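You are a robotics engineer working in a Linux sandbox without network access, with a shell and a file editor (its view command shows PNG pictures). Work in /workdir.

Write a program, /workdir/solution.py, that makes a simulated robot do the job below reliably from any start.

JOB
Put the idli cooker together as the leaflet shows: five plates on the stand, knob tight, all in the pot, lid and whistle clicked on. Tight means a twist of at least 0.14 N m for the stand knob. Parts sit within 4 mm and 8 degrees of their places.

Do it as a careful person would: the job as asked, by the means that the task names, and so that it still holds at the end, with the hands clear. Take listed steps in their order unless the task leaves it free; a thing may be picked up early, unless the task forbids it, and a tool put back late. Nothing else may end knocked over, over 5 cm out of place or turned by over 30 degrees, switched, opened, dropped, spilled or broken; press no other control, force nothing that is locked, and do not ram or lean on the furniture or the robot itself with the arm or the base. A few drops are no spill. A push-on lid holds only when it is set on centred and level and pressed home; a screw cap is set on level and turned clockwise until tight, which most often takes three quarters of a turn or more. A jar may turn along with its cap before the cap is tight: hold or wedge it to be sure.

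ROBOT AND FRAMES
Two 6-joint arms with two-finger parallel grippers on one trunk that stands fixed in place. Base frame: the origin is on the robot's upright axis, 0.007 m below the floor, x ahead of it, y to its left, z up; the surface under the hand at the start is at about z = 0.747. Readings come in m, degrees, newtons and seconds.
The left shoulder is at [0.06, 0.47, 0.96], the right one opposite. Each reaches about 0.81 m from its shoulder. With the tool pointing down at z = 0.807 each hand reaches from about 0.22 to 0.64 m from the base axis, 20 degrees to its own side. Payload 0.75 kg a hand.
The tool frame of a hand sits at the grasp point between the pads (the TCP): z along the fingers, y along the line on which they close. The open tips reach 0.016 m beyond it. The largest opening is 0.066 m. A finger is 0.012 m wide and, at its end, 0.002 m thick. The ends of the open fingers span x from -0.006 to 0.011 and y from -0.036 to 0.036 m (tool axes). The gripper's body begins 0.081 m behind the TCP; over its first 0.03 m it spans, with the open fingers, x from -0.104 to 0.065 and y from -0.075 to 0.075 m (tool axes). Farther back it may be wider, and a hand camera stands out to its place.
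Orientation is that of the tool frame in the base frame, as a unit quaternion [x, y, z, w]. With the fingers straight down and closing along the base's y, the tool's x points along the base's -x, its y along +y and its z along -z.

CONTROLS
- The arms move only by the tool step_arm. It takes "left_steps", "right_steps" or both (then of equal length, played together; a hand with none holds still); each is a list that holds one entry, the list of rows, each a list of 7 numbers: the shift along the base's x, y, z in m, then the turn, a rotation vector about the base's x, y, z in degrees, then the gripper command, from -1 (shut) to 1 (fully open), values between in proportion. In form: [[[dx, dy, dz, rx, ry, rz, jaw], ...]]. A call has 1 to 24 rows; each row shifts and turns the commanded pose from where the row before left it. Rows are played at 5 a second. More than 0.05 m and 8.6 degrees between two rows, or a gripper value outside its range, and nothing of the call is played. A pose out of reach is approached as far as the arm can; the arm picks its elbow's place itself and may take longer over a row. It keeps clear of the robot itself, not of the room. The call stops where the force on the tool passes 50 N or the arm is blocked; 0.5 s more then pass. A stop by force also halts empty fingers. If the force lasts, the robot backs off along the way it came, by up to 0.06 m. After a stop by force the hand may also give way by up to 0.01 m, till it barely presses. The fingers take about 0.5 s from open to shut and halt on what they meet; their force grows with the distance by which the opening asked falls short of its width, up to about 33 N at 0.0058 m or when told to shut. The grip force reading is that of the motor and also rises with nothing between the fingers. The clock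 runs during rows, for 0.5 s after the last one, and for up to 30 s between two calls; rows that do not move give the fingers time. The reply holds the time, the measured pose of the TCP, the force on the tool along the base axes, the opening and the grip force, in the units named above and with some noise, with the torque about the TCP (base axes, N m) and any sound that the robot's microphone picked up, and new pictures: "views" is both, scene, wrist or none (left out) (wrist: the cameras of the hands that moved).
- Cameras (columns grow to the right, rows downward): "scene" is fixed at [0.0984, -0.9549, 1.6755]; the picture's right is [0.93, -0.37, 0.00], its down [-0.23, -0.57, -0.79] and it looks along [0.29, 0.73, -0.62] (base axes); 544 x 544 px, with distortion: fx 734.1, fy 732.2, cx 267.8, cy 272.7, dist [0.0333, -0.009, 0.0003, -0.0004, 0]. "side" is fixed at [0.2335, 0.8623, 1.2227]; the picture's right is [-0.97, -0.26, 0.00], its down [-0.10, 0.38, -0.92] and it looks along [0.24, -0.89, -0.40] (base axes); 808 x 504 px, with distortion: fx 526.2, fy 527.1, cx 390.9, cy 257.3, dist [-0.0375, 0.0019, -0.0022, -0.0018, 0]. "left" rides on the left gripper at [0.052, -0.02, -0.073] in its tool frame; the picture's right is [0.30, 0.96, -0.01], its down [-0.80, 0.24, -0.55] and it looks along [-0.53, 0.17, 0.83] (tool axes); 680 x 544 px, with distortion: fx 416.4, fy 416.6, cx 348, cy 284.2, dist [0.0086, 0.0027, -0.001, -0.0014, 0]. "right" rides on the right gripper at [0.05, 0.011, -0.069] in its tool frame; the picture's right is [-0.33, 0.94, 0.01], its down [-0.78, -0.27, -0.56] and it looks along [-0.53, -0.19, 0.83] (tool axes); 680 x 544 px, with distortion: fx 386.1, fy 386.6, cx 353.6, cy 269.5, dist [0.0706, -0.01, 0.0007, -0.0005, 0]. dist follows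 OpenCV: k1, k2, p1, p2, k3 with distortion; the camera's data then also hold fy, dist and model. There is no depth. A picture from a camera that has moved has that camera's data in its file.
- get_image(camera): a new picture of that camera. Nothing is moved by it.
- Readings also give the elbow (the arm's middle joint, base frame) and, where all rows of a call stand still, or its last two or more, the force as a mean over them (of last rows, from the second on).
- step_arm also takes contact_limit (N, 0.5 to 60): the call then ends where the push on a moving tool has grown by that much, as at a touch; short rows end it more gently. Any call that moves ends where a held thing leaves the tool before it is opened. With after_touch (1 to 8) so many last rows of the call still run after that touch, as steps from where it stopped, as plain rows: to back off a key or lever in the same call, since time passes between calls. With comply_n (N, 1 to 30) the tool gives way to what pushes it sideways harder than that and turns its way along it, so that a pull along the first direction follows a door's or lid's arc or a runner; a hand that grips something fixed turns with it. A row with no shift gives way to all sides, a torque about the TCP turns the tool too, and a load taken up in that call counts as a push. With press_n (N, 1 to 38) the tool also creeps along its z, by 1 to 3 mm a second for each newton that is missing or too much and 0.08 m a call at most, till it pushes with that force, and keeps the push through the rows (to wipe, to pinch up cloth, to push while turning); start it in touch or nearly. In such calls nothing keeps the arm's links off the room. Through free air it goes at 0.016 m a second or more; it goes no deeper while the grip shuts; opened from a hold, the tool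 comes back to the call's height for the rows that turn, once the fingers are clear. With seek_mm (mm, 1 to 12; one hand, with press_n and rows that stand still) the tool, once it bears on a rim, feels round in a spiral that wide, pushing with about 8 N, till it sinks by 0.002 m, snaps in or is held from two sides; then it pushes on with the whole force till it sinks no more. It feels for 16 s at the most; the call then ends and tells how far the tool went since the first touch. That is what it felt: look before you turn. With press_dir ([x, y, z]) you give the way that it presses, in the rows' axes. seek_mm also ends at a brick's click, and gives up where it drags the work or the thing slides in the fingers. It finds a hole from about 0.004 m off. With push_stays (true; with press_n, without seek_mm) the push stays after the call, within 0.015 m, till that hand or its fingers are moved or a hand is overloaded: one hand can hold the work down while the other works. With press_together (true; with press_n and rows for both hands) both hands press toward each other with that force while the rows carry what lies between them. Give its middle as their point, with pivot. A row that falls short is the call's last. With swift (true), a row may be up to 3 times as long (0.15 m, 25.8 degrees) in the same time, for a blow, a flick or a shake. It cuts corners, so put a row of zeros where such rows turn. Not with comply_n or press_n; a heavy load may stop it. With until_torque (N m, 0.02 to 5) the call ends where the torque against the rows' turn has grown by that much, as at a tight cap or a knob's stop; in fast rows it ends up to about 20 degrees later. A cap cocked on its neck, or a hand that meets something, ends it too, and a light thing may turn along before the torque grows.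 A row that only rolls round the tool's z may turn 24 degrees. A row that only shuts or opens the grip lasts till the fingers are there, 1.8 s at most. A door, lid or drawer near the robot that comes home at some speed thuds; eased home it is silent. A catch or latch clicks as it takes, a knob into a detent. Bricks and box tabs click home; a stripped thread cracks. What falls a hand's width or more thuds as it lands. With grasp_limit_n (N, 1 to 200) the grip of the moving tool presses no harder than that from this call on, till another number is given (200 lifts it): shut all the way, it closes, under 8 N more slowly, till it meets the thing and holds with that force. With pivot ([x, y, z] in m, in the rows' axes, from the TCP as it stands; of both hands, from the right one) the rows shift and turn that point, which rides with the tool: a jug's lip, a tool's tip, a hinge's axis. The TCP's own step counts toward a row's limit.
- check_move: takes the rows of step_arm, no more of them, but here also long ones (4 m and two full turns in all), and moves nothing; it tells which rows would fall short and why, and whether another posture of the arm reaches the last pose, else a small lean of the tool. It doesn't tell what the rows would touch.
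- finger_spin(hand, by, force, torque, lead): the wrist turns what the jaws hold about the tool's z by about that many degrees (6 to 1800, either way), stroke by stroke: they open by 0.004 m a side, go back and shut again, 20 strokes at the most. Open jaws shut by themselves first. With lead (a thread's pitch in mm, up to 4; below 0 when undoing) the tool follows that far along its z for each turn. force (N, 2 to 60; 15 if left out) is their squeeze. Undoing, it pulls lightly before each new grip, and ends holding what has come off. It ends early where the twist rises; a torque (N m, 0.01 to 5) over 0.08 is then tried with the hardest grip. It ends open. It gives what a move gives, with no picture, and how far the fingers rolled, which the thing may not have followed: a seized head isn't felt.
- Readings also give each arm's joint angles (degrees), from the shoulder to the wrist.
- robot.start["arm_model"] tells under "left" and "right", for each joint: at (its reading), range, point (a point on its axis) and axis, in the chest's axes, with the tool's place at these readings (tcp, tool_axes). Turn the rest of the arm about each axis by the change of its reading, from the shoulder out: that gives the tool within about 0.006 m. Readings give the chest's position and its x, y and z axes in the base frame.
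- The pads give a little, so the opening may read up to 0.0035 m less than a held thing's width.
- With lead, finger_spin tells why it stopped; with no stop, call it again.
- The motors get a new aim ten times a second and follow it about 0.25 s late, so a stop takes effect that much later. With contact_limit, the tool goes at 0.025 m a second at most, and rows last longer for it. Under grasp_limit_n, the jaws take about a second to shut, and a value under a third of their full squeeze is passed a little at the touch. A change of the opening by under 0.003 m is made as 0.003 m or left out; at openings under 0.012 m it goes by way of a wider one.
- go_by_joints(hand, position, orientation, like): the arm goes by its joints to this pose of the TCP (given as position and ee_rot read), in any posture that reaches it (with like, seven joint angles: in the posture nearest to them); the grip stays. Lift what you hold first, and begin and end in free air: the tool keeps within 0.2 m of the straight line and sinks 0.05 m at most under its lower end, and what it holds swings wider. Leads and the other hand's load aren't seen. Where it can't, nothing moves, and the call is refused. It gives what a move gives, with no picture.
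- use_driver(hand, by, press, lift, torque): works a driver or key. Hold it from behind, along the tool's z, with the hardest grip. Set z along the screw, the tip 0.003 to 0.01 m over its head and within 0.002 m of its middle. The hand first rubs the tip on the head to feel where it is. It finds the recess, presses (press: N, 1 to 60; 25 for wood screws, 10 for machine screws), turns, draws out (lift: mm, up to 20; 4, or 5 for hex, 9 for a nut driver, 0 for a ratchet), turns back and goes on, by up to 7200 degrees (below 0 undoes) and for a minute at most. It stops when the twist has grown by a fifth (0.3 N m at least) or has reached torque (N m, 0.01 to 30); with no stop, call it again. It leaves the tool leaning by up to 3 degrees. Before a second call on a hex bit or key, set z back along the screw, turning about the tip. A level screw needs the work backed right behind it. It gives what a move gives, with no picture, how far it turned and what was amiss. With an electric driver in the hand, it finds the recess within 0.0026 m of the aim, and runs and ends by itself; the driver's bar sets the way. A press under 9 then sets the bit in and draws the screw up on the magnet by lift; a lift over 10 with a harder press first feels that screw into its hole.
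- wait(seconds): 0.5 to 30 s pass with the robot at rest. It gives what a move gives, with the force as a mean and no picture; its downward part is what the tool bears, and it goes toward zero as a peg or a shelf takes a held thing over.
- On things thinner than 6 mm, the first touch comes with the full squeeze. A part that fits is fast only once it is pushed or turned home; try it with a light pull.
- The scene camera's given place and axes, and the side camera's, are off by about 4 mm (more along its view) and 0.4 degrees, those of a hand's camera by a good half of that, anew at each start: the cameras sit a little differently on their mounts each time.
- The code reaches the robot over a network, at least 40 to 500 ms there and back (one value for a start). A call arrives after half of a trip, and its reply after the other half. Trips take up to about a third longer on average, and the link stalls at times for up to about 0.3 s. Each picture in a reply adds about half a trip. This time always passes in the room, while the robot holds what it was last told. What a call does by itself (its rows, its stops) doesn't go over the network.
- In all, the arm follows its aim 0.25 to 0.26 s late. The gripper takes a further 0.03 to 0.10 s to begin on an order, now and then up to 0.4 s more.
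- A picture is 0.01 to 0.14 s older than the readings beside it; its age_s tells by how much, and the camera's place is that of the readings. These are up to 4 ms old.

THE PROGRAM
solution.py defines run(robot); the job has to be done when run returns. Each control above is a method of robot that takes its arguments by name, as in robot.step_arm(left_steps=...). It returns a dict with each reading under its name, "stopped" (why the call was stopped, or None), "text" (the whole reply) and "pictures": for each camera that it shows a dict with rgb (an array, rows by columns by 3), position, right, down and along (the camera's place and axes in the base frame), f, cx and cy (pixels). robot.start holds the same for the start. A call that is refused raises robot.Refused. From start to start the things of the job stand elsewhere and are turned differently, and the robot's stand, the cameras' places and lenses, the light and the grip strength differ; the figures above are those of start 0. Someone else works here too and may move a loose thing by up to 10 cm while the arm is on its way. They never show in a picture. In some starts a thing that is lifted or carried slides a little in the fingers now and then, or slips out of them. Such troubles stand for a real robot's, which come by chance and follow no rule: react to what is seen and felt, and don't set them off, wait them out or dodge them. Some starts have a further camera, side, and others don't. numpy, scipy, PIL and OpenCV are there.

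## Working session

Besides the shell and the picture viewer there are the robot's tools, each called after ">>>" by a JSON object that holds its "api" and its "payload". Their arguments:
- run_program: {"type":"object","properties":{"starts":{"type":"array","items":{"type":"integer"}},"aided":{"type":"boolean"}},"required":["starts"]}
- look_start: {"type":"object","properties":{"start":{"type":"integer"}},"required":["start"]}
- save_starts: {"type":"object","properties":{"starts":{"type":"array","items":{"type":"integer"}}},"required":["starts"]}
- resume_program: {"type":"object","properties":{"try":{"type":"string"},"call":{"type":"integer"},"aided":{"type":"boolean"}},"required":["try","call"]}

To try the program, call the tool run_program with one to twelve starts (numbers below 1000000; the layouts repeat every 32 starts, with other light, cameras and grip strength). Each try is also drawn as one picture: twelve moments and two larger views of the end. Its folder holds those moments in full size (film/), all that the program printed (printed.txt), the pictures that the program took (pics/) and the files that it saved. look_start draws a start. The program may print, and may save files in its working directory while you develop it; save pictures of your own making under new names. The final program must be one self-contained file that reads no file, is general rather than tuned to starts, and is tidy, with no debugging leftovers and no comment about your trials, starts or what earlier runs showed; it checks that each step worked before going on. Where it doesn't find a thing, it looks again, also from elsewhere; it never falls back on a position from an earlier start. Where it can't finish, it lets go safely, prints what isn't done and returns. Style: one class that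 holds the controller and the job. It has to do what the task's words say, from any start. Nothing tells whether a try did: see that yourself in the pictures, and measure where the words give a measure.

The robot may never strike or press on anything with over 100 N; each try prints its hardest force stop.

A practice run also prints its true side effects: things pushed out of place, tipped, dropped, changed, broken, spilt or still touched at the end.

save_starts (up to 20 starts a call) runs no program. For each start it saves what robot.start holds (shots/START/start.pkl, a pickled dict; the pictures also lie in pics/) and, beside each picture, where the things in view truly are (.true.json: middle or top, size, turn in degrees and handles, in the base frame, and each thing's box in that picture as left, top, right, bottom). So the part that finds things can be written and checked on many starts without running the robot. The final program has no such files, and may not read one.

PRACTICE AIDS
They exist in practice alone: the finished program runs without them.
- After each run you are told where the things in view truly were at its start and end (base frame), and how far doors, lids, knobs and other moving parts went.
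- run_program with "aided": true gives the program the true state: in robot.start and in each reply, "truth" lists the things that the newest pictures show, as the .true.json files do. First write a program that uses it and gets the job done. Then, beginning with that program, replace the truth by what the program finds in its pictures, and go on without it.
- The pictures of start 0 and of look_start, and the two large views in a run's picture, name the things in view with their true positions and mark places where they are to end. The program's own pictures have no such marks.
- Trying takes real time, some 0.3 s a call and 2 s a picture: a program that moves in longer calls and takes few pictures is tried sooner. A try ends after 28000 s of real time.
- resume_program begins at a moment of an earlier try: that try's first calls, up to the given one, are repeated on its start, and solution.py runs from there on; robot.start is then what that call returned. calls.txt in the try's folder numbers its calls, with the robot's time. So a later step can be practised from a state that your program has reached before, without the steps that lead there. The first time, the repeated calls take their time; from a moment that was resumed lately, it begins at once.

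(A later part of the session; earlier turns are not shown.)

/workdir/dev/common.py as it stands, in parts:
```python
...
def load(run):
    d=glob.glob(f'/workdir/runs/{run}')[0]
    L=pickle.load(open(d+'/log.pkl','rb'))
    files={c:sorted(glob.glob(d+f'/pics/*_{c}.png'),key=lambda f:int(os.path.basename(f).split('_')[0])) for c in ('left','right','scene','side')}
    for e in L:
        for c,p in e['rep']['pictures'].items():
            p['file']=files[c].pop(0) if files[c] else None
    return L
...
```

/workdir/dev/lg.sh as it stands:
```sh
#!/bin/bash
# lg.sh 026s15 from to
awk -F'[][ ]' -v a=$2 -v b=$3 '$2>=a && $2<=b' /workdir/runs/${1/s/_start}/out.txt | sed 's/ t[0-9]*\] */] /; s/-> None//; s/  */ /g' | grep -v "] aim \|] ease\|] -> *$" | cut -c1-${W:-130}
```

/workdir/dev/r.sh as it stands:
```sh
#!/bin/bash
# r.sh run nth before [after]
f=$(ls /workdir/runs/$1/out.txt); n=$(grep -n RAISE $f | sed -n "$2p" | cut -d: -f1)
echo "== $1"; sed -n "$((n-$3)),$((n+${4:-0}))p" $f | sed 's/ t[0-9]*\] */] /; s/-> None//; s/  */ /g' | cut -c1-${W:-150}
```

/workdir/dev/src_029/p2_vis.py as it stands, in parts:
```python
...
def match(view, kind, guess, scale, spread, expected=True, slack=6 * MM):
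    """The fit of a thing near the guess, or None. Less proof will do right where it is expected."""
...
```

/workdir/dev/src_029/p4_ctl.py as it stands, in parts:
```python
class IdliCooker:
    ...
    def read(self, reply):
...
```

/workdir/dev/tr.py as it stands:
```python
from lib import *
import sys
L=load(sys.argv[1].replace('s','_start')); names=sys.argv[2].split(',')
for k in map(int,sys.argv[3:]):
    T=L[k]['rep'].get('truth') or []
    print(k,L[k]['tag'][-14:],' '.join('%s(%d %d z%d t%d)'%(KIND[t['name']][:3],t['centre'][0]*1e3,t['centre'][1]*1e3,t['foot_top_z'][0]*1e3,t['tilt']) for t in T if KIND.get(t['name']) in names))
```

>>> {"api": "run_program", "payload": {"starts": [11,19,22,23,26,27], "aided": true}}

```text
start 11: the program ran to its end; ended at 873 s after 440 calls; force stops 0; side effects: none; picture: runs/029_start11/film.png
truly, at the start (base frame, m): idli pot middle [0.566, -0.228, 0.822], turned -89.0 degrees; idli stand middle [0.41, -0.107, 0.813], turned 35.0 degrees; idli plate middle [0.4, 0.14, 0.76], turned 65.0 degrees; idli plate middle [0.431, 0.298, 0.76], turned 139.0 degrees; idli plate middle [0.583, 0.102, 0.76], turned 143.0 degrees; idli plate middle [0.608, 0.259, 0.76], turned -155.0 degrees; idli plate middle [0.599, -0.049, 0.76], turned -124.0 degrees; stand knob middle [0.305, 0.047, 0.756], turned 49.0 degrees; idli pot lid middle [0.337, -0.284, 0.77], turned 124.0 degrees; whistle middle [0.329, -0.025, 0.755], turned -57.0 degrees; green board middle [0.48, 0.007, 0.739], turned -96.0 degrees; yellow sweet box right front ear middle [0.506, -0.46, 0.734], turned to -0.0 degrees (shut 90.0, open 0.0); mango sweet middle [0.692, -0.324, 0.791], turned 83.0 degrees; mango sweet middle [0.704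, -0.261, 0.777], turned 86.0 degrees; yellow sweet box inner wall middle [0.625, -0.423, 0.734], turned to 0.0 degrees (shut 90.0, open 0.0)
truly, at the end (base frame, m): idli pot middle [0.398, -0.086, 0.822], turned -71.0 degrees; idli stand middle [0.452, 0.293, 0.813], turned 66.0 degrees; idli plate middle [0.401, 0.14, 0.76], turned 65.0 degrees; idli plate middle [0.452, 0.294, 0.771], turned -119.0 degrees; idli plate middle [0.583, 0.102, 0.76], turned 143.0 degrees; idli plate middle [0.609, 0.259, 0.76], turned -155.0 degrees; idli plate middle [0.557, -0.044, 0.76], turned -90.0 degrees; stand knob middle [0.305, 0.047, 0.756], turned 49.0 degrees; idli pot lid middle [0.337, -0.284, 0.77], turned 124.0 degrees; whistle middle [0.328, -0.024, 0.755], turned -58.0 degrees; yellow sweet box right front ear middle [0.506, -0.46, 0.734], turned to -0.0 degrees (shut 90.0, open 0.0); yellow sweet box right side middle [0.495, -0.561, 0.734], turned to 0.0 degrees (shut 90.0, open 0.0); yellow sweet box right back ear middle [0.484, -0.659, 0.734], turned to 0.0 degrees (shut 90.0, open 0.0); yellow sweet box front wall middle [0.619, -0.474, 0.734], turned to -0.0 degrees (shut 90.0, open 0.0); yellow sweet box wall top middle [0.622, -0.449, 0.734], turned to -0.0 degrees (shut 90.0, open 0.0); yellow sweet box inner wall middle [0.625, -0.423, 0.734], turned to 0.0 degrees (shut 90.0, open 0.0)
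truly, parts that move: yellow sweet box right front ear turns from 90 (shut) to 0 (open) degrees: -0 at the start, -0 to -0 on the way, -0 at the end; yellow sweet box inner wall turns from 90 (shut) to 0 (open) degrees: 0 at the start, 0 to 0 on the way, 0 at the end; yellow sweet box right side turns from 90 (shut) to 0 (open) degrees: 0 at the start, 0 to 0 on the way, 0 at the end; yellow sweet box right back ear turns from 90 (shut) to 0 (open) degrees: 0 at the start, 0 to 0 on the way, 0 at the end; yellow sweet box front wall turns from 90 (shut) to 0 (open) degrees: -0 at the start, -0 to -0 on the way, -0 at the end; yellow sweet box wall top turns from 90 (shut) to 0 (open) degrees: -0 at the start, -0 to -0 on the way, -0 at the end
Setback: something is under the pot.
Setback: something is under the pot.
Setback: something is under the pot.
Setback: the pot slipped out of the fingers.
Setback: the plate can't be taken to the stand.
Setback: the plate can't be taken to the stand.
Setback: the plate can't be taken to the stand.
Not done: plate 2 on the stand, plate 3 on the stand, plate 4 on the stand, plate 5 on the stand, knob tight, all in the pot, lid clicked on, whistle clicked on.

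start 19: the program ran to its end; ended at 1620 s after 922 calls; force stops 0; side effects: none; picture: runs/029_start19/film.png
truly, at the start (base frame, m): idli pot middle [0.571, 0.013, 0.832], turned -96.0 degrees; idli stand middle [0.421, 0.193, 0.823], turned -167.0 degrees; idli plate middle [0.385, 0.349, 0.771], turned -170.0 degrees; idli plate middle [0.305, 0.59, 0.764], turned 59.0 degrees; idli plate middle [0.54, 0.366, 0.771], turned -164.0 degrees; idli plate middle [0.517, 0.551, 0.771], turned 2.0 degrees; idli plate middle [0.555, 0.225, 0.771], turned -75.0 degrees; stand knob middle [0.266, 0.306, 0.755], turned -103.0 degrees; idli pot lid middle [0.377, -0.103, 0.778], turned 157.0 degrees; whistle middle [0.37, 0.131, 0.766], turned -4.0 degrees; yellow sweet box right front ear middle [0.568, -0.204, 0.745], turned to -0.0 degrees (shut 90.0, open 0.0); green board middle [0.457, 0.25, 0.749], turned -86.0 degrees; mango sweet middle [0.726, -0.037, 0.789], turned 94.0 degrees; mango sweet middle [0.726, 0.027, 0.789], turned 96.0 degrees; yellow sweet box inner wall middle [0.678, -0.147, 0.745], turned to 0.0 degrees (shut 90.0, open 0.0)
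truly, at the end (base frame, m): idli pot middle [0.356, 0.166, 0.832], turned -82.0 degrees; idli stand middle [0.356, 0.166, 0.827], turned 113.0 degrees; idli plate middle [0.357, 0.166, 0.846], turned -81.0 degrees; idli plate middle [0.356, 0.166, 0.867], turned -21.0 degrees; idli plate middle [0.357, 0.166, 0.785], turned 100.0 degrees; idli plate middle [0.357, 0.166, 0.826], turned -141.0 degrees; idli plate middle [0.356, 0.166, 0.805], turned 159.0 degrees; stand knob middle [0.356, 0.166, 0.894], turned -33.0 degrees; idli pot lid middle [0.356, 0.166, 0.927], turned 172.0 degrees; whistle middle [0.356, 0.166, 0.951], turned -64.0 degrees; green board middle [0.457, 0.25, 0.749], turned -86.0 degrees; yellow sweet box right back ear middle [0.584, -0.404, 0.745], turned to 0.0 degrees (shut 90.0, open 0.0); yellow sweet box right lid wing middle [0.601, -0.501, 0.745], turned to 0.0 degrees (shut 90.0, open 0.0); yellow sweet box right side middle [0.576, -0.306, 0.745], turned to 0.0 degrees (shut 90.0, open 0.0)
truly, parts that move: yellow sweet box right front ear turns from 90 (shut) to 0 (open) degrees: -0 at the start, -0 to -0 on the way, -0 at the end; yellow sweet box inner wall turns from 90 (shut) to 0 (open) degrees: 0 at the start, 0 to 0 on the way, 0 at the end; yellow sweet box right side turns from 90 (shut) to 0 (open) degrees: 0 at the start, 0 to 0 on the way, 0 at the end; yellow sweet box right back ear turns from 90 (shut) to 0 (open) degrees: 0 at the start, 0 to 0 on the way, 0 at the end; yellow sweet box right lid wing turns from 90 (shut) to 0 (open) degrees: 0 at the start, 0 to 0 on the way, 0 at the end; yellow sweet box wall top turns from 90 (shut) to 0 (open) degrees: -0 at the start, -0 to -0 on the way, -0 at the end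; yellow sweet box front wall turns from 90 (shut) to 0 (open) degrees: -0 at the start, -0 to -0 on the way, -0 at the end
Setback: the plate slipped out of the fingers.
Setback: the plate slipped out of the fingers.
Setback: the plate slipped out of the fingers.
The idli cooker is put together.

start 22: the program ran to its end; ended at 1603 s after 852 calls; force stops 0; side effects: none; picture: runs/029_start22/film.png
truly, at the start (base frame, m): idli pot middle [0.586, -0.068, 0.83], turned 76.0 degrees; idli stand middle [0.449, 0.145, 0.82], turned 50.0 degrees; idli plate middle [0.371, 0.281, 0.767], turned -120.0 degrees; idli plate middle [0.323, 0.458, 0.767], turned 118.0 degrees; idli plate middle [0.562, 0.283, 0.767], turned 59.0 degrees; idli plate middle [0.536, 0.438, 0.767], turned -72.0 degrees; idli plate middle [0.616, 0.121, 0.767], turned 157.0 degrees; stand knob middle [0.322, 0.027, 0.763], turned -49.0 degrees; idli pot lid middle [0.399, -0.087, 0.777], turned 77.0 degrees; whistle middle [0.368, 0.017, 0.762], turned 18.0 degrees; green board middle [0.488, 0.169, 0.745], turned -85.0 degrees; yellow sweet box right front ear middle [0.6, -0.285, 0.741], turned to -0.0 degrees (shut 90.0, open 0.0)
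truly, at the end (base frame, m): idli pot middle [0.379, 0.153, 0.83], turned 100.0 degrees; idli stand middle [0.379, 0.153, 0.824], turned -92.0 degrees; idli plate middle [0.379, 0.152, 0.844], turned -80.0 degrees; idli plate middle [0.379, 0.153, 0.865], turned -21.0 degrees; idli plate middle [0.379, 0.152, 0.824], turned -140.0 degrees; idli plate middle [0.379, 0.153, 0.782], turned 99.0 degrees; idli plate middle [0.379, 0.153, 0.803], turned 159.0 degrees; stand knob middle [0.379, 0.153, 0.893], turned -61.0 degrees; idli pot lid middle [0.379, 0.154, 0.928], turned 91.0 degrees; whistle middle [0.379, 0.154, 0.953], turned -57.0 degrees; yellow sweet box right back ear middle [0.617, -0.485, 0.741], turned to 0.0 degrees (shut 90.0, open 0.0); yellow sweet box right side middle [0.608, -0.386, 0.741], turned to 0.0 degrees (shut 90.0, open 0.0); yellow sweet box right front ear middle [0.6, -0.285, 0.741], turned to -0.0 degrees (shut 90.0, open 0.0); yellow sweet box right lid wing middle [0.634, -0.581, 0.741], turned to 0.0 degrees (shut 90.0, open 0.0)
truly, parts that move: yellow sweet box right front ear turns from 90 (shut) to 0 (open) degrees: -0 at the start, -0 to -0 on the way, -0 at the end; yellow sweet box right side turns from 90 (shut) to 0 (open) degrees: 0 at the start, 0 to 0 on the way, 0 at the end; yellow sweet box right back ear turns from 90 (shut) to 0 (open) degrees: 0 at the start, 0 to 0 on the way, 0 at the end; yellow sweet box right lid wing turns from 90 (shut) to 0 (open) degrees: 0 at the start, 0 to 0 on the way, 0 at the end; yellow sweet box inner wall turns from 90 (shut) to 0 (open) degrees: 0 at the start, 0 to 0 on the way, 0 at the end; yellow sweet box wall top turns from 90 (shut) to 0 (open) degrees: -0 at the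 start, -0 to -0 on the way, -0 at the end; yellow sweet box front wall turns from 90 (shut) to 0 (open) degrees: -0 at the start, -0 to -0 on the way, -0 at the end
Setback: the plate has moved.
The idli cooker is put together.

start 23: the program ran to its end; ended at 1818 s after 914 calls; force stops 0; side effects: none; picture: runs/029_start23/film.png
truly, at the start (base frame, m): idli pot middle [0.581, -0.214, 0.824], turned -75.0 degrees; idli stand middle [0.456, 0.013, 0.815], turned 54.0 degrees; idli plate middle [0.402, 0.169, 0.765], turned 81.0 degrees; idli plate middle [0.347, 0.399, 0.764], turned -125.0 degrees; idli plate middle [0.571, 0.201, 0.765], turned 169.0 degrees; idli plate middle [0.523, 0.359, 0.765], turned -157.0 degrees; idli plate middle [0.574, 0.049, 0.765], turned -104.0 degrees; stand knob middle [0.316, -0.017, 0.761], turned 62.0 degrees; idli pot lid middle [0.386, -0.253, 0.774], turned 48.0 degrees; whistle middle [0.318, 0.126, 0.76], turned -22.0 degrees; green board middle [0.477, 0.085, 0.744], turned -88.0 degrees
truly, at the end (base frame, m): idli pot middle [0.357, 0.141, 0.824], turned -50.0 degrees; idli stand middle [0.358, 0.14, 0.819], turned -68.0 degrees; idli plate middle [0.357, 0.141, 0.837], turned -50.0 degrees; idli plate middle [0.357, 0.14, 0.857], turned 9.0 degrees; idli plate middle [0.358, 0.14, 0.818], turned -110.0 degrees; idli plate middle [0.358, 0.14, 0.798], turned -170.0 degrees; idli plate middle [0.359, 0.14, 0.779], turned 133.0 degrees; stand knob middle [0.358, 0.14, 0.882], turned 47.0 degrees; idli pot lid middle [0.357, 0.141, 0.914], turned 62.0 degrees; whistle middle [0.357, 0.141, 0.937], turned -38.0 degrees; yellow sweet box right side middle [0.572, -0.476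, 0.74], turned to 0.0 degrees (shut 90.0, open 0.0); yellow sweet box right front ear middle [0.569, -0.374, 0.74], turned to -0.0 degrees (shut 90.0, open 0.0); yellow sweet box right back ear middle [0.576, -0.574, 0.74], turned to 0.0 degrees (shut 90.0, open 0.0)
truly, parts that move: yellow sweet box right side turns from 90 (shut) to 0 (open) degrees: 0 at the start, 0 to 0 on the way, 0 at the end; yellow sweet box right front ear turns from 90 (shut) to 0 (open) degrees: -0 at the start, -0 to -0 on the way, -0 at the end; yellow sweet box right back ear turns from 90 (shut) to 0 (open) degrees: 0 at the start, 0 to 0 on the way, 0 at the end; yellow sweet box inner wall turns from 90 (shut) to 0 (open) degrees: 0 at the start, 0 to 0 on the way, 0 at the end; yellow sweet box wall top turns from 90 (shut) to 0 (open) degrees: -0 at the start, -0 to -0 on the way, -0 at the end; yellow sweet box front wall turns from 90 (shut) to 0 (open) degrees: -0 at the start, -0 to -0 on the way, -0 at the end
The idli cooker is put together.

start 26: the program ran to its end; ended at 1717 s after 816 calls; force stops 0; side effects: none; picture: runs/029_start26/film.png
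truly, at the start (base frame, m): idli pot middle [0.546, -0.084, 0.829], turned -83.0 degrees; idli stand middle [0.441, 0.074, 0.82], turned 71.0 degrees; idli plate middle [0.355, 0.218, 0.77], turned -95.0 degrees; idli plate middle [0.309, 0.406, 0.77], turned -11.0 degrees; idli plate middle [0.518, 0.259, 0.77], turned 174.0 degrees; idli plate middle [0.536, 0.404, 0.77], turned -6.0 degrees; idli plate middle [0.568, 0.117, 0.77], turned 129.0 degrees; stand knob middle [0.309, 0.059, 0.766], turned 46.0 degrees; idli pot lid middle [0.381, -0.136, 0.779], turned -124.0 degrees; whistle middle [0.386, -0.018, 0.765], turned 141.0 degrees; green board middle [0.458, 0.135, 0.749], turned -86.0 degrees; yellow sweet box right front ear middle [0.566, -0.32, 0.745], turned to -0.0 degrees (shut 90.0, open 0.0); mango sweet middle [0.726, -0.09, 0.789], turned 96.0 degrees; mango sweet middle [0.726, -0.154, 0.795], turned 89.0 degrees
truly, at the end (base frame, m): idli pot middle [0.546, -0.084, 0.829], turned -83.0 degrees; idli stand middle [0.475, 0.416, 0.82], turned 100.0 degrees; idli plate middle [0.475, 0.416, 0.839], turned 165.0 degrees; idli plate middle [0.474, 0.417, 0.859], turned -136.0 degrees; idli plate middle [0.475, 0.417, 0.819], turned 104.0 degrees; idli plate middle [0.475, 0.416, 0.78], turned -15.0 degrees; idli plate middle [0.475, 0.416, 0.8], turned 45.0 degrees; stand knob middle [0.445, 0.388, 0.867], turned -19.0 degrees; idli pot lid middle [0.381, -0.136, 0.779], turned -124.0 degrees; whistle middle [0.386, -0.018, 0.765], turned 141.0 degrees; yellow sweet box right side middle [0.573, -0.422, 0.745], turned to 0.0 degrees (shut 90.0, open 0.0); yellow sweet box right back ear middle [0.581, -0.52, 0.745], turned to 0.0 degrees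 (shut 90.0, open 0.0); yellow sweet box right front ear middle [0.566, -0.32, 0.745], turned to -0.0 degrees (shut 90.0, open 0.0); yellow sweet box right lid wing middle [0.597, -0.617, 0.745], turned to 0.0 degrees (shut 90.0, open 0.0)
truly, parts that move: yellow sweet box right front ear turns from 90 (shut) to 0 (open) degrees: -0 at the start, -0 to -0 on the way, -0 at the end; yellow sweet box right side turns from 90 (shut) to 0 (open) degrees: 0 at the start, 0 to 0 on the way, 0 at the end; yellow sweet box right back ear turns from 90 (shut) to 0 (open) degrees: 0 at the start, 0 to 0 on the way, 0 at the end; yellow sweet box right lid wing turns from 90 (shut) to 0 (open) degrees: 0 at the start, 0 to 0 on the way, 0 at the end; yellow sweet box inner wall turns from 90 (shut) to 0 (open) degrees: 0 at the start, 0 to 0 on the way, 0 at the end; yellow sweet box wall top turns from 90 (shut) to 0 (open) degrees: -0 at the start, -0 to -0 on the way, -0 at the end; yellow sweet box front wall turns from 90 (shut) to 0 (open) degrees: -0 at the start, -0 to -0 on the way, -0 at the end
Setback: the knob isn't on the rod.
Setback: the knob is nowhere to be seen.
Setback: the stand isn't between the fingers.
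Setback: the stand isn't between the fingers.
Setback: the stand isn't between the fingers.
Setback: the stand isn't between the fingers.
Setback: the stand isn't between the fingers.
Not done: knob tight, all in the pot, lid clicked on, whistle clicked on.

start 27: the program ran to its end; ended at 1587 s after 930 calls; force stops 0; side effects: none; picture: runs/029_start27/film.png
truly, at the start (base frame, m): idli pot middle [0.519, -0.022, 0.826], turned -98.0 degrees; idli stand middle [0.43, 0.172, 0.817], turned -52.0 degrees; idli plate middle [0.352, 0.365, 0.764], turned 9.0 degrees; idli plate middle [0.365, 0.544, 0.757], turned 56.0 degrees; idli plate middle [0.531, 0.307, 0.764], turned 82.0 degrees; idli plate middle [0.572, 0.449, 0.764], turned 67.0 degrees; idli plate middle [0.58, 0.164, 0.764], turned 25.0 degrees; stand knob middle [0.358, 0.206, 0.759], turned 89.0 degrees; idli pot lid middle [0.343, -0.071, 0.774], turned -126.0 degrees; whistle middle [0.295, 0.058, 0.759], turned -17.0 degrees; green board middle [0.464, 0.201, 0.742], turned -93.0 degrees; yellow sweet box right front ear middle [0.514, -0.264, 0.738], turned to -0.0 degrees (shut 90.0, open 0.0)
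truly, at the end (base frame, m): idli pot middle [0.361, 0.147, 0.826], turned -78.0 degrees; idli stand middle [0.36, 0.147, 0.821], turned 167.0 degrees; idli plate middle [0.36, 0.147, 0.862], turned 161.0 degrees; idli plate middle [0.36, 0.146, 0.841], turned 92.0 degrees; idli plate middle [0.361, 0.146, 0.779], turned -82.0 degrees; idli plate middle [0.36, 0.146, 0.82], turned 38.0 degrees; idli plate middle [0.36, 0.146, 0.799], turned -22.0 degrees; stand knob middle [0.36, 0.147, 0.889], turned 172.0 degrees; idli pot lid middle [0.361, 0.147, 0.923], turned -96.0 degrees; whistle middle [0.361, 0.147, 0.948], turned -2.0 degrees; yellow sweet box right back ear middle [0.504, -0.465, 0.738], turned to 0.0 degrees (shut 90.0, open 0.0); yellow sweet box right side middle [0.509, -0.366, 0.738], turned to 0.0 degrees (shut 90.0, open 0.0); yellow sweet box right lid wing middle [0.508, -0.562, 0.738], turned to 0.0 degrees (shut 90.0, open 0.0); yellow sweet box right front ear middle [0.514, -0.264, 0.738], turned to -0.0 degrees (shut 90.0, open 0.0); yellow sweet box back wall middle [0.617, -0.471, 0.738], turned to -0.0 degrees (shut 90.0, open 0.0); green board middle [0.464, 0.2, 0.742], turned -93.0 degrees
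truly, parts that move: yellow sweet box right front ear turns from 90 (shut) to 0 (open) degrees: -0 at the start, -0 to -0 on the way, -0 at the end; yellow sweet box right back ear turns from 90 (shut) to 0 (open) degrees: 0 at the start, 0 to 0 on the way, 0 at the end; yellow sweet box right side turns from 90 (shut) to 0 (open) degrees: 0 at the start, 0 to 0 on the way, 0 at the end; yellow sweet box right lid wing turns from 90 (shut) to 0 (open) degrees: 0 at the start, 0 to 0 on the way, 0 at the end; yellow sweet box back wall turns from 90 (shut) to 0 (open) degrees: -0 at the start, -0 to -0 on the way, -0 at the end; yellow sweet box inner wall turns from 90 (shut) to 0 (open) degrees: 0 at the start, 0 to 0 on the way, 0 at the end; yellow sweet box wall top turns from 90 (shut) to 0 (open) degrees: -0 at the start, -0 to -0 on the way, -0 at the end; yellow sweet box front wall turns from 90 (shut) to 0 (open) degrees: -0 at the start, -0 to -0 on the way, -0 at the end
Setback: the pot has moved.
The idli cooker is put together.
```

```bash
cd /workdir/dev; python3 ev.py 029; ./r.sh 029_start11 1 22 12 | cut -c1-190; echo; ./r.sh 029_start26 1 32 6 | cut -c1-190
```

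```text
029_start11 t872 st382.8/0 kn0.0 lid207.2/0.0 wh260.2/0.0 stag[78, 62, 65, -29] top132 tilt0.0  R7 
029_start19 t1620 st0.0/4 kn120.6 lid0.0/143.2 wh0.0/38.2 stag[59, 60, 60, 60] top61 tilt0.0 tw3 0.33 R3 
029_start22 t1602 st0.0/4 kn120.4 lid1.0/144.3 wh0.0/38.2 stag[60, 61, 60, 59] top59 tilt0.0 tw7 0.32 R1 
029_start23 t1817 st1.4/4 kn120.2 lid0.0/143.8 wh0.0/38.0 stag[57, 60, 60, 59] top59 tilt0.0 tw1 0.66 R0 
029_start26 t1716 st505.0/0 kn102.4 lid173.0/0.0 wh118.1/0.0 stag[60, 59, 61, 59] top127 tilt180.0  R7 
029_start27 t1586 st1.0/4 kn120.2 lid0.0/143.3 wh0.0/38.5 stag[60, 60, 54, 69] top59 tilt0.0 tw13 0.25 R1 
== 029_start11
[168] let_go left
[169] ease left at <390.5 299.2 879.6 y-30 t31.5> F6.9 T-0.01 w5.8
[173] sight view173 stand -> True <394.5 297.4 744.9 y30 t0.0>
[173] -> True 
[173] plan_fit plate 4 stand (0.103 0.03105) [3.6602] arr(7,) -> (inf <-3.0 -0.0 34.1 y-180 t0.0> 3.66) 
[173] shift plate 4
[173] plan_shift plate 4 None 
[173] shift pot plate 4
[173] plan_shift pot plate 4 -> (0.4953 <-39.3 -62.0 144.1 y150 t0.0> <520.0 -280.0 744.9 y-120 t0.0> right) 
[173] take right pot <-39.3 -62.0 144.1 y150 t0.0>
[173] grasp right pot <-39.3 -62.0 144.1 y150 t0.0>
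[174] travel left <340.0 460.0 1060.0 y0 t0.0> 
[177] travel right <497.0 -194.2 939.0 y60 t0.0> 
[178] sight view178 pot -> True <559.4 -233.4 744.8 y-90 t0.0>
[184] settle right <497.3 -194.1 916.9 y60 t0.0> 0.0015 at <497.1 -193.2 917.3 y60 t0.1> F-7.4 T0.06 w34.0
[191] lower right <497.3 -194.1 889.9 y60 t0.0> 0.0035 -> False at <497.9 -194.0 888.8 y60 t0.5> F5.4 T0.00 w34.0
[191] settle right <497.3 -194.1 888.9 y60 t0.0> at <497.9 -194.0 888.8 y60 t0.5> F5.4 T0.00 w34.0
[192] grip <-40.3 -61.4 143.1 y150 t0.0> w1.7
[193] put_down right <520.0 -280.0 744.9 y-120 t0.0>
[194] travel right <487.0 -214.4 916.0 y30 t0.0> 
[195] check_grip right -> view195 grip <-40.3 -61.4 143.1 y150 t0.0> w1.7
[203] lower right <487.0 -214.4 872.0 y30 t0.0> -> True at <487.8 -214.4 905.6 y30 t0.6> F13.9 T-0.03 w1.7
[203] RAISE put_down right <520.0 -280.0 744.9 y-120 t0.0> : something is under the pot
[203] ease left at <338.8 463.1 1060.3 y1 t1.3> F-7.6 T-0.01 w66.0
[204] ease right at <487.8 -214.4 905.8 y30 t0.6> F8.0 T-0.02 w1.7
[205] unload right
[205] put_down right <430.0 -40.0 744.9 y-60 t0.0>
[206] travel right <356.6 -35.8 916.0 y90 t0.0> 
[207] check_grip right -> view207 grip <-40.3 -61.4 143.1 y150 t0.0> w1.7
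[216] lower right <356.6 -35.8 872.0 y90 t0.0> -> True at <357.4 -34.6 909.1 y90 t0.7> F14.5 T-0.03 w1.7
[216] RAISE put_down right <430.0 -40.0 744.9 y-60 t0.0> : something is under the pot
[216] ease left at <338.8 463.1 1060.3 y1 t1.3> F-7.6 T-0.02 w66.0
[217] ease right at <357.5 -34.6 909.3 y90 t1.0> F14.8 T-0.03 w1.7
[218] unload right
[218] put_down right <430.0 -40.0 744.9 y-60 t0.0>

== 029_start26
[376] -> 0.7854 
[376] line_up stand 0.133 -2.621
[378] travel left <477.2 409.6 934.1 y150 t0.0> 
[378] aim stand None
[379] check_grip left -> view379 grip <-0.3 0.5 23.4 y-60 t0.0> w24.8
[379] sight view379 stand None -> True <476.3 409.9 755.8 y29 t0.0>
[383] settle left <476.7 409.7 922.1 y150 t0.0> 0.0012 at <476.1 409.0 923.5 y150 t0.1> F-2.3 T0.04 w24.8
[383] aim stand None
[384] check_grip left -> view384 grip <-0.3 0.5 23.5 y-60 t0.0> w24.8
[384] sight view384 stand None -> True <476.2 409.7 755.8 y29 t0.0>
[393] settle left <476.7 409.4 915.4 y150 t0.0> 0.0005 at <476.3 409.8 914.9 y150 t0.2> F-7.0 T-0.06 w24.8
[398] lower left <476.7 409.4 895.0 y150 t0.0> -> True at <479.2 409.2 909.7 y150 t0.8> F17.9 T0.02 w24.8
[398] press left 8 at <479.2 409.2 909.7 y150 t0.8> F17.9 T0.02 w24.8
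[399] roll left -2.758 0.2356 -> True at <476.4 408.7 909.7 y-167 t0.3> F19.3 T0.19 w24.8
[399] end_stroke 
[400] ease left at <476.6 408.7 909.6 y-167 t0.4> F13.5 T0.05 w24.8
[402] roll left 2.758 0.384 -> True at <473.2 408.4 903.5 y147 t0.3> F-0.5 T-0.03 w65.5
[403] sight view403 stand -> True <478.8 410.4 755.8 y28 t0.0>
[403] -> 0.01344 
[403] tighten_knob 
[404] roll left 2.653 0.1222 -> True at <473.5 408.6 903.4 y142 t0.3> F3.7 T-0.03 w65.5
[405] roll left 2.548 0.1222 -> True at <473.4 408.4 903.4 y136 t0.1> F2.0 T0.02 w65.5
[406] roll left 2.443 0.1222 -> True at <473.4 408.4 903.4 y130 t0.2> F3.6 T-0.01 w65.5
[407] roll left 2.339 0.1222 -> True at <473.4 408.4 903.4 y124 t0.3> F2.1 T0.00 w65.5
[408] roll left 2.234 0.1222 -> True at <473.6 408.4 903.4 y118 t0.2> F2.5 T0.00 w65.5
[409] roll left 2.129 0.1222 -> True at <473.7 408.9 903.4 y112 t0.4> F1.5 T0.01 w65.5
[410] roll left 2.025 0.1222 -> True at <473.8 408.4 903.4 y106 t0.1> F3.8 T0.00 w65.5
[411] roll left 1.92 0.1222 -> True at <472.5 408.9 902.2 y100 t0.6> F-2.6 T0.02 w65.5
[412] roll left 1.815 0.1222 -> True at <472.6 408.9 902.2 y94 t0.6> F-0.2 T0.02 w65.5
[413] roll left 1.71 0.1222 -> True at <472.6 408.9 902.2 y88 t0.6> F2.2 T0.00 w65.5
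[414] roll left 2.758 0.384 -> True at <472.2 408.9 902.2 y147 t0.8> F-1.1 T-0.05 w65.5
[419] settle left <478.8 410.4 898.8 y150 t0.0> at <478.8 411.1 898.4 y150 t0.2> F4.3 T-0.03 w65.5
[421] RAISE tighten_knob : the knob isn't on the rod
[421] ease left at <478.2 411.6 896.6 y150 t0.5> F2.3 T0.02 w45.8
[422] ease right at <337.3 -462.9 1058.7 y-0 t0.5> F2.5 T0.00 w66.0
[422] search knob
[424] travel left <439.5 421.3 970.7 y-58 t0.0> 
[426] sight view426 knob -> False <478.8 410.4 755.8 y-151 t0.0>
[427] travel left <444.8 388.2 970.5 y-8 t0.0> 
```

```bash
cd /workdir/dev; cat st.py | head -20; python3 st.py 029s11 193 204 right; python3 st.py 029s26 392 403; python3 tr.py 029s26 knob,stand 384 403; grep -h "scale" ../runs/029_start26/out.txt | cut -c1-60; for d in ../runs/02[6789]_start*; do grep -h -B1 "press left 8" $d/out.txt | head -1 | sed 's/  */ /g' | cut -c1-130; done
```

```text
from lib import *
import sys
run,a,b=sys.argv[1].replace('s','_start'),int(sys.argv[2]),int(sys.argv[3]); h=sys.argv[4] if len(sys.argv)>4 else 'left'; L=load(run)
for k in range(a,b+1):
    e=L[k]; r=e['rep']; rows=np.array(e['kw'].get(h+'_steps',[[[0]*7]])[0])
    print(k,e['tag'][-12:],'cmd',(rows[:,:3].sum(0)*1e3).round(1),'got',((np.array(r[h+'_position'])-L[k-1]['rep'][h+'_position'])*1e3).round(1),'F',r[h+'_ft_force'],'q',np.delete(r[h+'_joint angles'],2).round().astype(int),r['stopped'] or '')
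193 t/shift/take cmd [ 0.1  2.5 53. ] got [-3.7 -1.4 21.9] F [-2.7, -3.2, -13.0] q [ 34  35  67  -2  75 -28] 
194 _down/travel cmd [ -8.5 -23.2  -0.3] got [ -8.  -19.9   4.3] F [22.5, 15.2, -4.6] q [32 31 74 -2 72  1] 
195 n/check_grip cmd [0. 0. 0.] got [ 0.  -0.1  0. ] F [13.7, 8.3, -6.0] q [32 31 74 -2 72  1] 
196 t_down/lower cmd [ -1.6   0.7 -25.4] got [ 0.3  0.3 -2. ] F [-0.9, -0.7, 0.5] q [32 31 74 -1 72  1] 
197 t_down/lower cmd [-0.4  0.  -2.6] got [-0.1 -0.1 -0.7] F [1.4, 0.7, 3.2] q [32 31 74 -1 72  1] 
198 t_down/lower cmd [-0.5 -0.3 -2.7] got [-0.3 -0.2 -2.8] F [5.8, 3.8, 5.1] q [32 31 74 -1 71  1] 
199 t_down/lower cmd [-0.4  0.1 -4.6] got [ 0.  -0.1 -2.8] F [3.9, 1.9, 6.1] q [32 31 75 -2 70  1] 
200 t_down/lower cmd [ 1.1  1.1 -2.4] got [-0.1  0.1 -0.2] F [-3.2, -2.5, 7.4] q [32 31 75 -2 70  0] 
201 t_down/lower cmd [-0.6 -0.3 -2.7] got [0.4 0.2 0. ] F [1.1, 0.5, 10.7] q [32 31 75 -2 70  0] 
202 t_down/lower cmd [-0.6 -0.3 -2.7] got [0.3 0.3 0.2] F [-0.6, -1.6, 11.8] q [32 31 75 -2 70  1] 
203 t_down/lower cmd [-0.6 -0.3 -2.7] got [ 0.   0.  -0.1] F [2.8, 1.0, 13.9] q [32 31 75 -2 70  1] 
204 ease cmd [ 1.3  0.9 10.5] got [0.  0.  0.2] F [1.1, -0.2, 8.0] q [32 31 75 -2 70  1] 
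392 ne_up/settle cmd [ 0.3 -0.1 -0.8] got [-0.1  0.5 -1.4] F [-0.9, -0.7, 4.1] q [  8  17  96  -2  69 160] 
393 ne_up/settle cmd [ 1.7 -0.7 15.6] got [ 0.1 -0.3 -0.1] F [-3.1, 0.6, -7.0] q [  8  17  96  -2  69 160] 
394 t_knob/lower cmd [ -1.4   0.1 -18.7] got [ 2.  -0.6 -3.5] F [0.2, -0.4, 5.6] q [  8  17  96  -2  68 160] 
395 t_knob/lower cmd [-0.4 -0.2 -4.9] got [ 0.7  0.1 -1.8] F [6.4, -1.3, 12.3] q [  8  17  96  -2  68 160] 
396 t_knob/lower cmd [-1.3  0.1 -3. ] got [0.1 0.  0. ] F [9.0, -0.4, 17.5] q [  8  17  96  -2  67 160] 
397 t_knob/lower cmd [-0.6  0.1 -1.8] got [ 0.1 -0.1  0. ] F [7.0, 0.2, 17.3] q [  8  17  96  -2  67 160] 
398 t_knob/lower cmd [-0.6  0.1 -1.8] got [0. 0. 0.] F [2.8, 0.3, 17.9] q [  8  17  97  -2  67 160] 
399 rt_knob/roll cmd [-0. -0. -0.] got [-2.8 -0.5  0.1] F [-1.9, 0.7, 19.3] q [   8   17   97   -2   67 -157] 
400 _stroke/ease cmd [-0.2 -0.3  6.5] got [ 0.2  0.  -0.1] F [3.6, -0.6, 13.5] q [   8   17   97   -2   67 -157] 
401 b/end_stroke cmd [0. 0. 0.] got [ 0.  -0.1  0.1] F [0.0, 1.1, 0.0] q [   8   17   97   -2   67 -157] 
402 _stroke/roll cmd [0. 0. 0.] got [-3.4 -0.2 -6.2] F [-9.4, 2.3, -0.5] q [  8  17  98  -2  66 157] 
403 b/end_stroke cmd [0. 0. 0.] got [ 0.   0.3 -0.1] F [-7.2, 1.9, 0.2] q [  8  17  98  -2  66 158] 
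384 aim/check_grip sta(472 416 z755 t0) kno(472 415 z899 t0)
403 nob/end_stroke sta(474 417 z755 t0) kno(446 388 z856 t180)
[62 t177]  -> None  scale 0.9858 board 0.7558 pot<544.5 -90.
[421 t759] lower left <415.3 127.7 893.1 y114 t0.0> -> True at <415.0 127.4 902.1 y114 t0.2> F18.5 T0.05 w25.1
[491 t1049] lower left <401.5 297.3 897.4 y131 t0.0> -> True at <402.9 296.1 906.7 y131 t0.7> F21.4 T-0.01 w25.7
[422 t876] lower left <461.5 459.7 887.0 y157 t0.0> -> True at <461.9 460.0 895.6 y157 t0.2> F22.6 T0.00 w25.2
[426 t784] lower left <426.6 109.5 894.7 y113 t0.0> -> True at <426.2 110.1 902.5 y114 t0.4> F12.3 T0.08 w24.4
[395 t813] lower left <439.6 118.5 897.5 y115 t0.0> -> True at <439.8 117.4 908.1 y115 t0.5> F14.7 T-0.02 w24.6
[367 t743] lower left <412.8 133.4 888.1 y114 t0.0> -> True at <412.8 133.6 897.8 y114 t0.4> F19.5 T0.09 w25.8
[477 t891] lower left <544.5 317.5 895.3 y140 t0.0> -> True at <545.1 317.3 904.3 y140 t0.4> F15.0 T0.01 w24.4
[400 t865] lower left <445.7 114.5 897.6 y115 t0.0> -> True at <446.0 114.0 906.8 y115 t0.6> F19.7 T-0.01 w25.8
[456 t838] lower left <429.6 185.9 896.3 y121 t0.0> -> True at <430.2 185.3 906.4 y121 t0.4> F20.9 T-0.04 w25.5
[426 t749] lower left <451.0 419.9 897.4 y151 t0.0> -> True at <451.3 419.2 907.9 y151 t0.2> F23.2 T0.02 w26.0
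[438 t792] lower left <491.9 179.7 889.4 y124 t0.0> -> True at <492.1 179.1 898.6 y124 t0.3> F14.7 T-0.04 w25.0
[525 t1019] lower left <390.0 298.4 887.7 y131 t0.0> -> True at <390.2 298.6 896.6 y130 t0.3> F19.0 T-0.01 w25.8
[421 t834] lower left <465.0 460.8 886.6 y157 t0.0> -> True at <466.4 460.7 895.5 y157 t0.2> F18.4 T0.05 w25.2
[448 t834] lower left <425.6 189.9 896.8 y121 t0.0> -> True at <425.7 189.6 906.7 y120 t0.2> F20.1 T-0.04 w25.5
[461 t1014] lower left <427.7 143.0 885.2 y116 t0.0> -> True at <427.0 142.8 897.2 y116 t0.4> F19.0 T-0.08 w25.3
[783 t1460] lower left <558.4 353.2 896.5 y145 t0.0> -> True at <559.4 353.2 904.6 y145 t0.7> F18.8 T0.04 w25.0
[504 t1006] lower left <480.2 348.8 883.7 y142 t0.0> -> True at <480.7 348.4 891.9 y142 t0.5> F18.1 T0.00 w25.5
[512 t842] lower left <441.0 407.9 895.3 y149 t0.0> -> True at <441.7 407.4 905.3 y149 t0.4> F20.1 T0.01 w25.7
[441 t762] lower left <499.4 428.8 899.5 y153 t0.0> -> True at <499.6 428.7 908.4 y152 t0.3> F18.9 T0.04 w26.0
[529 t1011] lower left <423.2 188.3 897.1 y120 t0.0> -> True at <423.4 188.7 906.9 y120 t0.3> F20.7 T0.00 w25.5
[382 t817] lower left <450.8 143.2 896.4 y118 t0.0> -> True at <451.3 142.3 904.9 y118 t0.6> F17.3 T0.03 w26.2
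[440 t962] lower left <555.8 358.0 886.4 y145 t0.0> -> True at <556.1 357.9 893.7 y145 t0.3> F17.9 T0.04 w24.4
[398 t731] lower left <476.7 409.4 895.0 y150 t0.0> -> True at <479.2 409.2 909.7 y150 t0.8> F17.9 T0.02 w24.8
[458 t843] lower left <432.4 169.5 894.2 y119 t0.0> -> True at <433.9 168.3 904.0 y119 t0.7> F13.6 T-0.07 w26.0
```

```bash
cd /workdir/dev; python3 st.py 029s11 206 232 right | cut -c1-120; ./lg.sh 029s11 228 440 | grep -v "settle\|travel\|sight\|ease\|lower" | cut -c1-170 | head -60
```

```text
206 _down/travel cmd [-139.8  182.6  -18.7] got [-135.2  184.5   12. ] F [2.6, 5.1, 5.1] q [ 57  37  61  -2  78 -35] 
207 n/check_grip cmd [0. 0. 0.] got [-0.1  0.  -1.1] F [2.5, 2.4, 5.2] q [ 57  37  61  -2  78 -35] 
208 t_down/lower cmd [ 2.1 -2.3 -2.5] got [ 1.  -1.2 -1.8] F [3.5, 5.0, 4.6] q [ 57  37  61  -2  78 -35] 
209 t_down/lower cmd [-0.3 -0.4 -2.5] got [-0.4 -0.3 -2.1] F [2.3, 5.1, 5.8] q [ 57  37  62  -2  77 -35] 
210 t_down/lower cmd [-0.1 -0.4 -3.4] got [ 0.   0.3 -2.2] F [2.2, 4.9, 4.8] q [ 57  37  62  -2  77 -35] 
211 t_down/lower cmd [-0.1 -0.4 -2.5] got [ 0.1 -0.2 -2.3] F [3.2, 6.4, 5.9] q [ 57  38  62  -2  76 -35] 
212 t_down/lower cmd [-0.1 -0.4 -3.4] got [-0.2  0.  -2.4] F [11.4, 18.7, 14.8] q [ 57  38  63  -2  76 -34] 
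213 t_down/lower cmd [ 0.3  0.2 -2.7] got [0.2 0.2 0. ] F [-3.1, -0.9, 9.6] q [ 57  37  63  -2  76 -35] 
214 t_down/lower cmd [-0.4 -0.5 -3. ] got [0.5 0.3 0.1] F [6.7, 13.8, 16.2] q [ 57  37  63  -2  76 -35] 
215 t_down/lower cmd [-0.4 -0.5 -3. ] got [ 0.   0.  -0.1] F [7.9, 14.3, 18.0] q [ 57  37  63  -2  75 -35] 
216 t_down/lower cmd [-0.4 -0.6 -3. ] got [ 0.  -0.1  0. ] F [-1.1, -0.5, 14.5] q [ 57  37  63  -2  75 -35] 
217 ease cmd [ 1.8  1.3 11.4] got [0.  0.  0.2] F [10.1, 19.0, 14.8] q [ 57  37  64  -2  75 -35] 
218 start cmd [ 1.9  2.9 35.3] got [ 0.  -2.1  3.3] F [-1.0, -1.5, -11.6] q [ 57  37  63  -1  76 -35] 
219 _down/travel cmd [ -2.4   0.6 -21.2] got [-0.1  0.2  2.5] F [-15.3, -23.3, -6.5] q [ 57  37  62  -2  77 -35] 
220 n/check_grip cmd [0. 0. 0.] got [-0.1  0.2 -0.2] F [-13.8, -23.7, -6.5] q [ 57  37  62  -2  77 -35] 
221 t_down/lower cmd [-1.2 -1.2 -6.9] got [ 0.1  1.2 -2.2] F [4.9, 7.1, 4.5] q [ 57  37  62  -2  76 -34] 
222 t_down/lower cmd [-0.3  0.8 -2.5] got [-0.4  0.3 -1.2] F [-1.9, -3.4, 3.6] q [ 57  37  62  -2  76 -34] 
223 t_down/lower cmd [-0.3 -0.5 -3. ] got [ 0.5  0.5 -2.5] F [8.5, 12.1, 11.6] q [ 57  38  63  -2  76 -34] 
224 t_down/lower cmd [ 0.  -0.1 -3.6] got [0.4 0.4 0. ] F [11.3, 16.9, 16.9] q [ 57  38  63  -2  75 -34] 
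225 t_down/lower cmd [-0.4 -0.5 -3. ] got [0. 0. 0.] F [10.4, 15.6, 17.4] q [ 57  38  63  -2  75 -34] 
226 t_down/lower cmd [-0.4 -0.5 -3. ] got [ 0.   0.1 -0.1] F [9.7, 15.4, 18.7] q [ 57  38  63  -2  75 -34] 
227 t_down/lower cmd [-0.4 -0.5 -3. ] got [-0.1  0.   0. ] F [1.0, -2.9, 13.7] q [ 57  38  63  -2  75 -34] 
228 ease cmd [ 1.4  2.2 12.5] got [-0.3 -0.4  0.1] F [-1.7, -2.8, 3.0] q [ 57  38  63  -2  76 -34] 
229 start cmd [ 1.9  2.9 34.8] got [-0.1 -0.4  3.6] F [-1.7, -4.5, -12.5] q [ 57  37  62  -2  76 -34] 
230 unload/lower cmd [ -1.5  -2.3 -32.9] got [ 0.5  1.4 -3.1] F [-3.5, -4.0, 2.7] q [ 57  38  63  -2  75 -34] 
231 unload/lower cmd [ 0.5  0.3 -3.9] got [ 0.   0.3 -0.3] F [1.5, 3.5, 7.7] q [ 57  38  63  -2  75 -34] 
232 unload/lower cmd [-0.4 -0.5 -3. ] got [0.4 0.5 0.2] F [-4.6, -7.9, 7.5] q [ 57  37  63  -2  75 -34] 
[229] unload right
[234] let_go right
[238] search pot
[245] review 
[252] thread_plate 2
[252] make_room 
[252] bring stand
[252] plan_fit plate 4 stand (0.103 0.03105) [3.6602] arr(7,) -> (inf <-3.0 -0.0 34.1 y-180 t0.0> 3.66) 
[252] shift plate 4
[252] plan_shift plate 4 None 
[252] shift pot plate 4
[252] plan_shift pot plate 4 -> (0.6324 <-39.3 -62.0 144.1 y150 t0.0> <350.0 -120.0 744.9 y-90 t0.0> right) 
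[252] take right pot <-39.3 -62.0 144.1 y150 t0.0>
[252] grasp right pot <-39.3 -62.0 144.1 y150 t0.0>
[268] grip <-39.9 -61.7 143.9 y150 t0.0> w1.7
[270] put_down right <350.0 -120.0 744.9 y-90 t0.0>
[271] STOP stopped in row 9 (right hand): the held thing left the tool; the commanded pose is now the measured one
[273] search pot
[276] review 
[286] thread_plate 2
[286] make_room 
[286] bring stand
[286] plan_fit plate 4 stand (0.103 0.03105) [3.6602] arr(7,) -> (inf <-3.0 -0.0 34.1 y-180 t0.0> 3.66) 
[286] shift plate 4
[286] plan_shift plate 4 None -> (5.978 <-0.0 3.9 35.0 y-90 t37.0> <550.0 -50.0 744.9 y-180 t0.0> right) 
[286] take right plate 4 <-0.0 3.9 35.0 y-90 t37.0>
[286] grasp right plate 4 <-0.0 3.9 35.0 y-90 t37.0>
[304] grip <-0.0 3.6 36.0 y-90 t37.0> w17.7
[305] put_down right <550.0 -50.0 744.9 y-180 t0.0>
[307] check_grip right -> view307 grip <0.2 3.8 36.0 y-90 t37.4> w17.7
[318] let_go right
[323] -> True 
[323] make_room 
[323] bring stand
[323] plan_fit plate 4 stand (0.103 0.03105) [3.6602] arr(7,) -> (inf <-3.0 -0.0 34.1 y-180 t0.0> 3.66) 
[323] shift plate 4
[323] plan_shift plate 4 None 
[323] -> False 
[323] plan_fit plate 4 stand (0.103 0.03105) [3.6602] arr(7,) -> (inf <-3.0 -0.0 34.1 y-180 t0.0> 3.66) 
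[323] plan_fit plate 4 stand (0.103 0.03105) [3.6602, 5.7546, 7.849] arr(7,) -> (inf <-3.0 -0.0 34.1 y-180 t0.0> 3.66) 
[323] shift stand
[323] plan_shift stand None -> (1.376 <1.0 -1.7 129.7 y-60 t0.0> <450.0 290.0 744.9 y30 t0.0> left) 
[323] take left stand <1.0 -1.7 129.7 y-60 t0.0>
[323] grasp left stand <1.0 -1.7 129.7 y-60 t0.0>
[343] grip <1.1 -1.9 129.9 y-60 t0.0> w5.8
[344] put_down left <450.0 290.0 744.9 y30 t0.0>
[346] check_grip left -> view346 grip <0.3 -2.3 129.8 y-60 t0.1> w5.8
[355] let_go left
[360] -> True 
[360] RAISE thread_plate 2 : the plate can't be taken to the stand
[360] review 
[366] thread_plate 2
[366] make_room 
[366] bring stand
[366] plan_fit plate 4 stand (0.103 0.03105) [3.6614] arr(7,) -> (inf <-3.0 -0.0 34.1 y-180 t0.0> 3.661) 
[366] shift plate 4
[366] plan_shift plate 4 None 
[366] -> False 
[366] plan_fit plate 4 stand (0.103 0.03105) [3.6614] arr(7,) -> (inf <-3.0 -0.0 34.1 y-180 t0.0> 3.661) 
[366] shift plate 4
```

```bash
cd /workdir/dev; cat > slips.py <<'E'
from common import *
import re
seen=set(); n=0
for f in sorted(glob.glob('/workdir/runs/0*/out.txt')):
    o=open(f).read().split('\n'); g=0; ev=[]
    if not any('survey' in l for l in o[:3]): continue
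    last=None
    for l in o:
        m=re.match(r'\[(\d+) t(\d+)\]\s+grasp (\w+) (\w+)',l)
        if m: g+=1; last=m.groups()
        if 'left the tool' in l:
            k=int(l[1:].split()[0]); L=pickle.load(open(f[:-7]+'log.pkl','rb')); h=last[2]
            j=max(i for i in range(k) if L[i]['tag'].endswith('grasp'))
            d=(np.array(L[k]['rep'][h+'_position'])-L[j]['rep'][h+'_position'])*1e3
            ev.append('%s#%d dt%.0f up%.0f side%.0f'%(last[3],g,L[k]['rep']['time']-L[j]['rep']['time'],d[2],np.hypot(*d[:2])))
    if ev: print(f.split('/')[-2],g,ev)
    n+=g>8
print(n)
E
python3 slips.py; cat t8.py | head -30
```

```text
018_start28 13 ['plate#1 dt4 up79 side1']
4
from lib import *
import sys
ims=[]
for a_ in sys.argv[1:]:
    run,k=a_.split(':'); run=run.replace('s','_start'); d,v=at(run,int(k)); a=v.arm; t=a.held; t.pose=d.tool(a)@a.grip
    B=[x for x in load(run)[0]['rep']['truth'] if x['name']=='green board'][0]['foot_top_z'][1]
    P=min((p for p in v.truth if p['name']=='idli plate'),key=lambda p:norm(np.array(p['centre'])-apply(t.pose,[0,0,.015])))
    dz=lambda p:(apply(p,[0,0,.01515*d.scale])[2]-d.board-P['centre'][2]+B)*1e3
    s='%s pre %.1f:'%(a_,dz(t.pose))
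    for slid in(0,4,8,12):
        f=match(v,'plate',raised(t.pose,-slid*MM),d.scale,spread_of(*PLAY['plate']),slack=3*MM)
        s+=' | dz%.1f t%.1f n%d sh%.2f h%d'%(dz(f.pose),tilt_of(f.pose)/DEG,f.count,f.share,len(hole_marks(v,f.pose,d.scale,.6*MM)[1])) if f else ' | -'
    print(s); d.check_grip(a); ims.append(overlay(d,v,[('plate',t.pose)],.95)[:250])
mosaic(ims,2,'m0.png')
```

```bash
cd /workdir/dev; sed -i "s/for l in o\[:3\]/for l in o[:12]/" slips.py; python3 slips.py; grep -n "^def " lib.py common.py
```

```text
018_start28 13 ['plate#1 dt4 up79 side1']
023_start0 17 ['stand#15 dt4 up92 side18']
023_start5 17 ['plate#7 dt5 up146 side2', 'pot#12 dt5 up41 side111']
024_start6 12 ['plate#6 dt5 up108 side3']
026_start14 14 ['pot#10 dt7 up34 side165']
026_start15 15 ['stand#8 dt3 up27 side3']
028_start11 19 ['plate#1 dt5 up152 side2']
028_start25 14 ['plate#7 dt2 up26 side0']
029_start11 8 ['pot#4 dt6 up37 side73']
029_start19 15 ['plate#2 dt2 up27 side1', 'plate#3 dt3 up27 side0', 'plate#7 dt3 up27 side3']
40
lib.py:6:def mkview(p):
lib.py:13:def replay(run,tags=None):
lib.py:28:def tguess(d,v,kind):
lib.py:30:def draw(v,pose,circles,scale,im=None,col=(255,0,255),z=1):
lib.py:35:def crop(v,pose,circles,scale,size=400,pad=1.25):
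lib.py:44:def at(run,k):
lib.py:60:def overlay(d,v,things,z=1.5,gamma=.7):
lib.py:69:def fs(f): return f and '<%.1f %.1f %.1f y%.0f t%.1f> n%d sh%.2f'%(*(f.pose[:3,3]*1e3),yaw_of(f.pose)/DEG,tilt_of(f.pose)/DEG,f.count,f.share)
common.py:2:def truth(s):
common.py:10:def start(s): return pickle.load(open(f'/workdir/shots/{s}/start.pkl','rb'))
common.py:11:def mosaic(ims,cols,out,scale=1.0):
common.py:20:def rd(f): return cv2.imread(f)[...,::-1].copy()
common.py:21:def pics(run,cam='*'): return sorted(glob.glob(f'/workdir/runs/{run}*/pics/*_{cam}.png'))
common.py:22:def load(run):
common.py:30:def withrgb(p):
```

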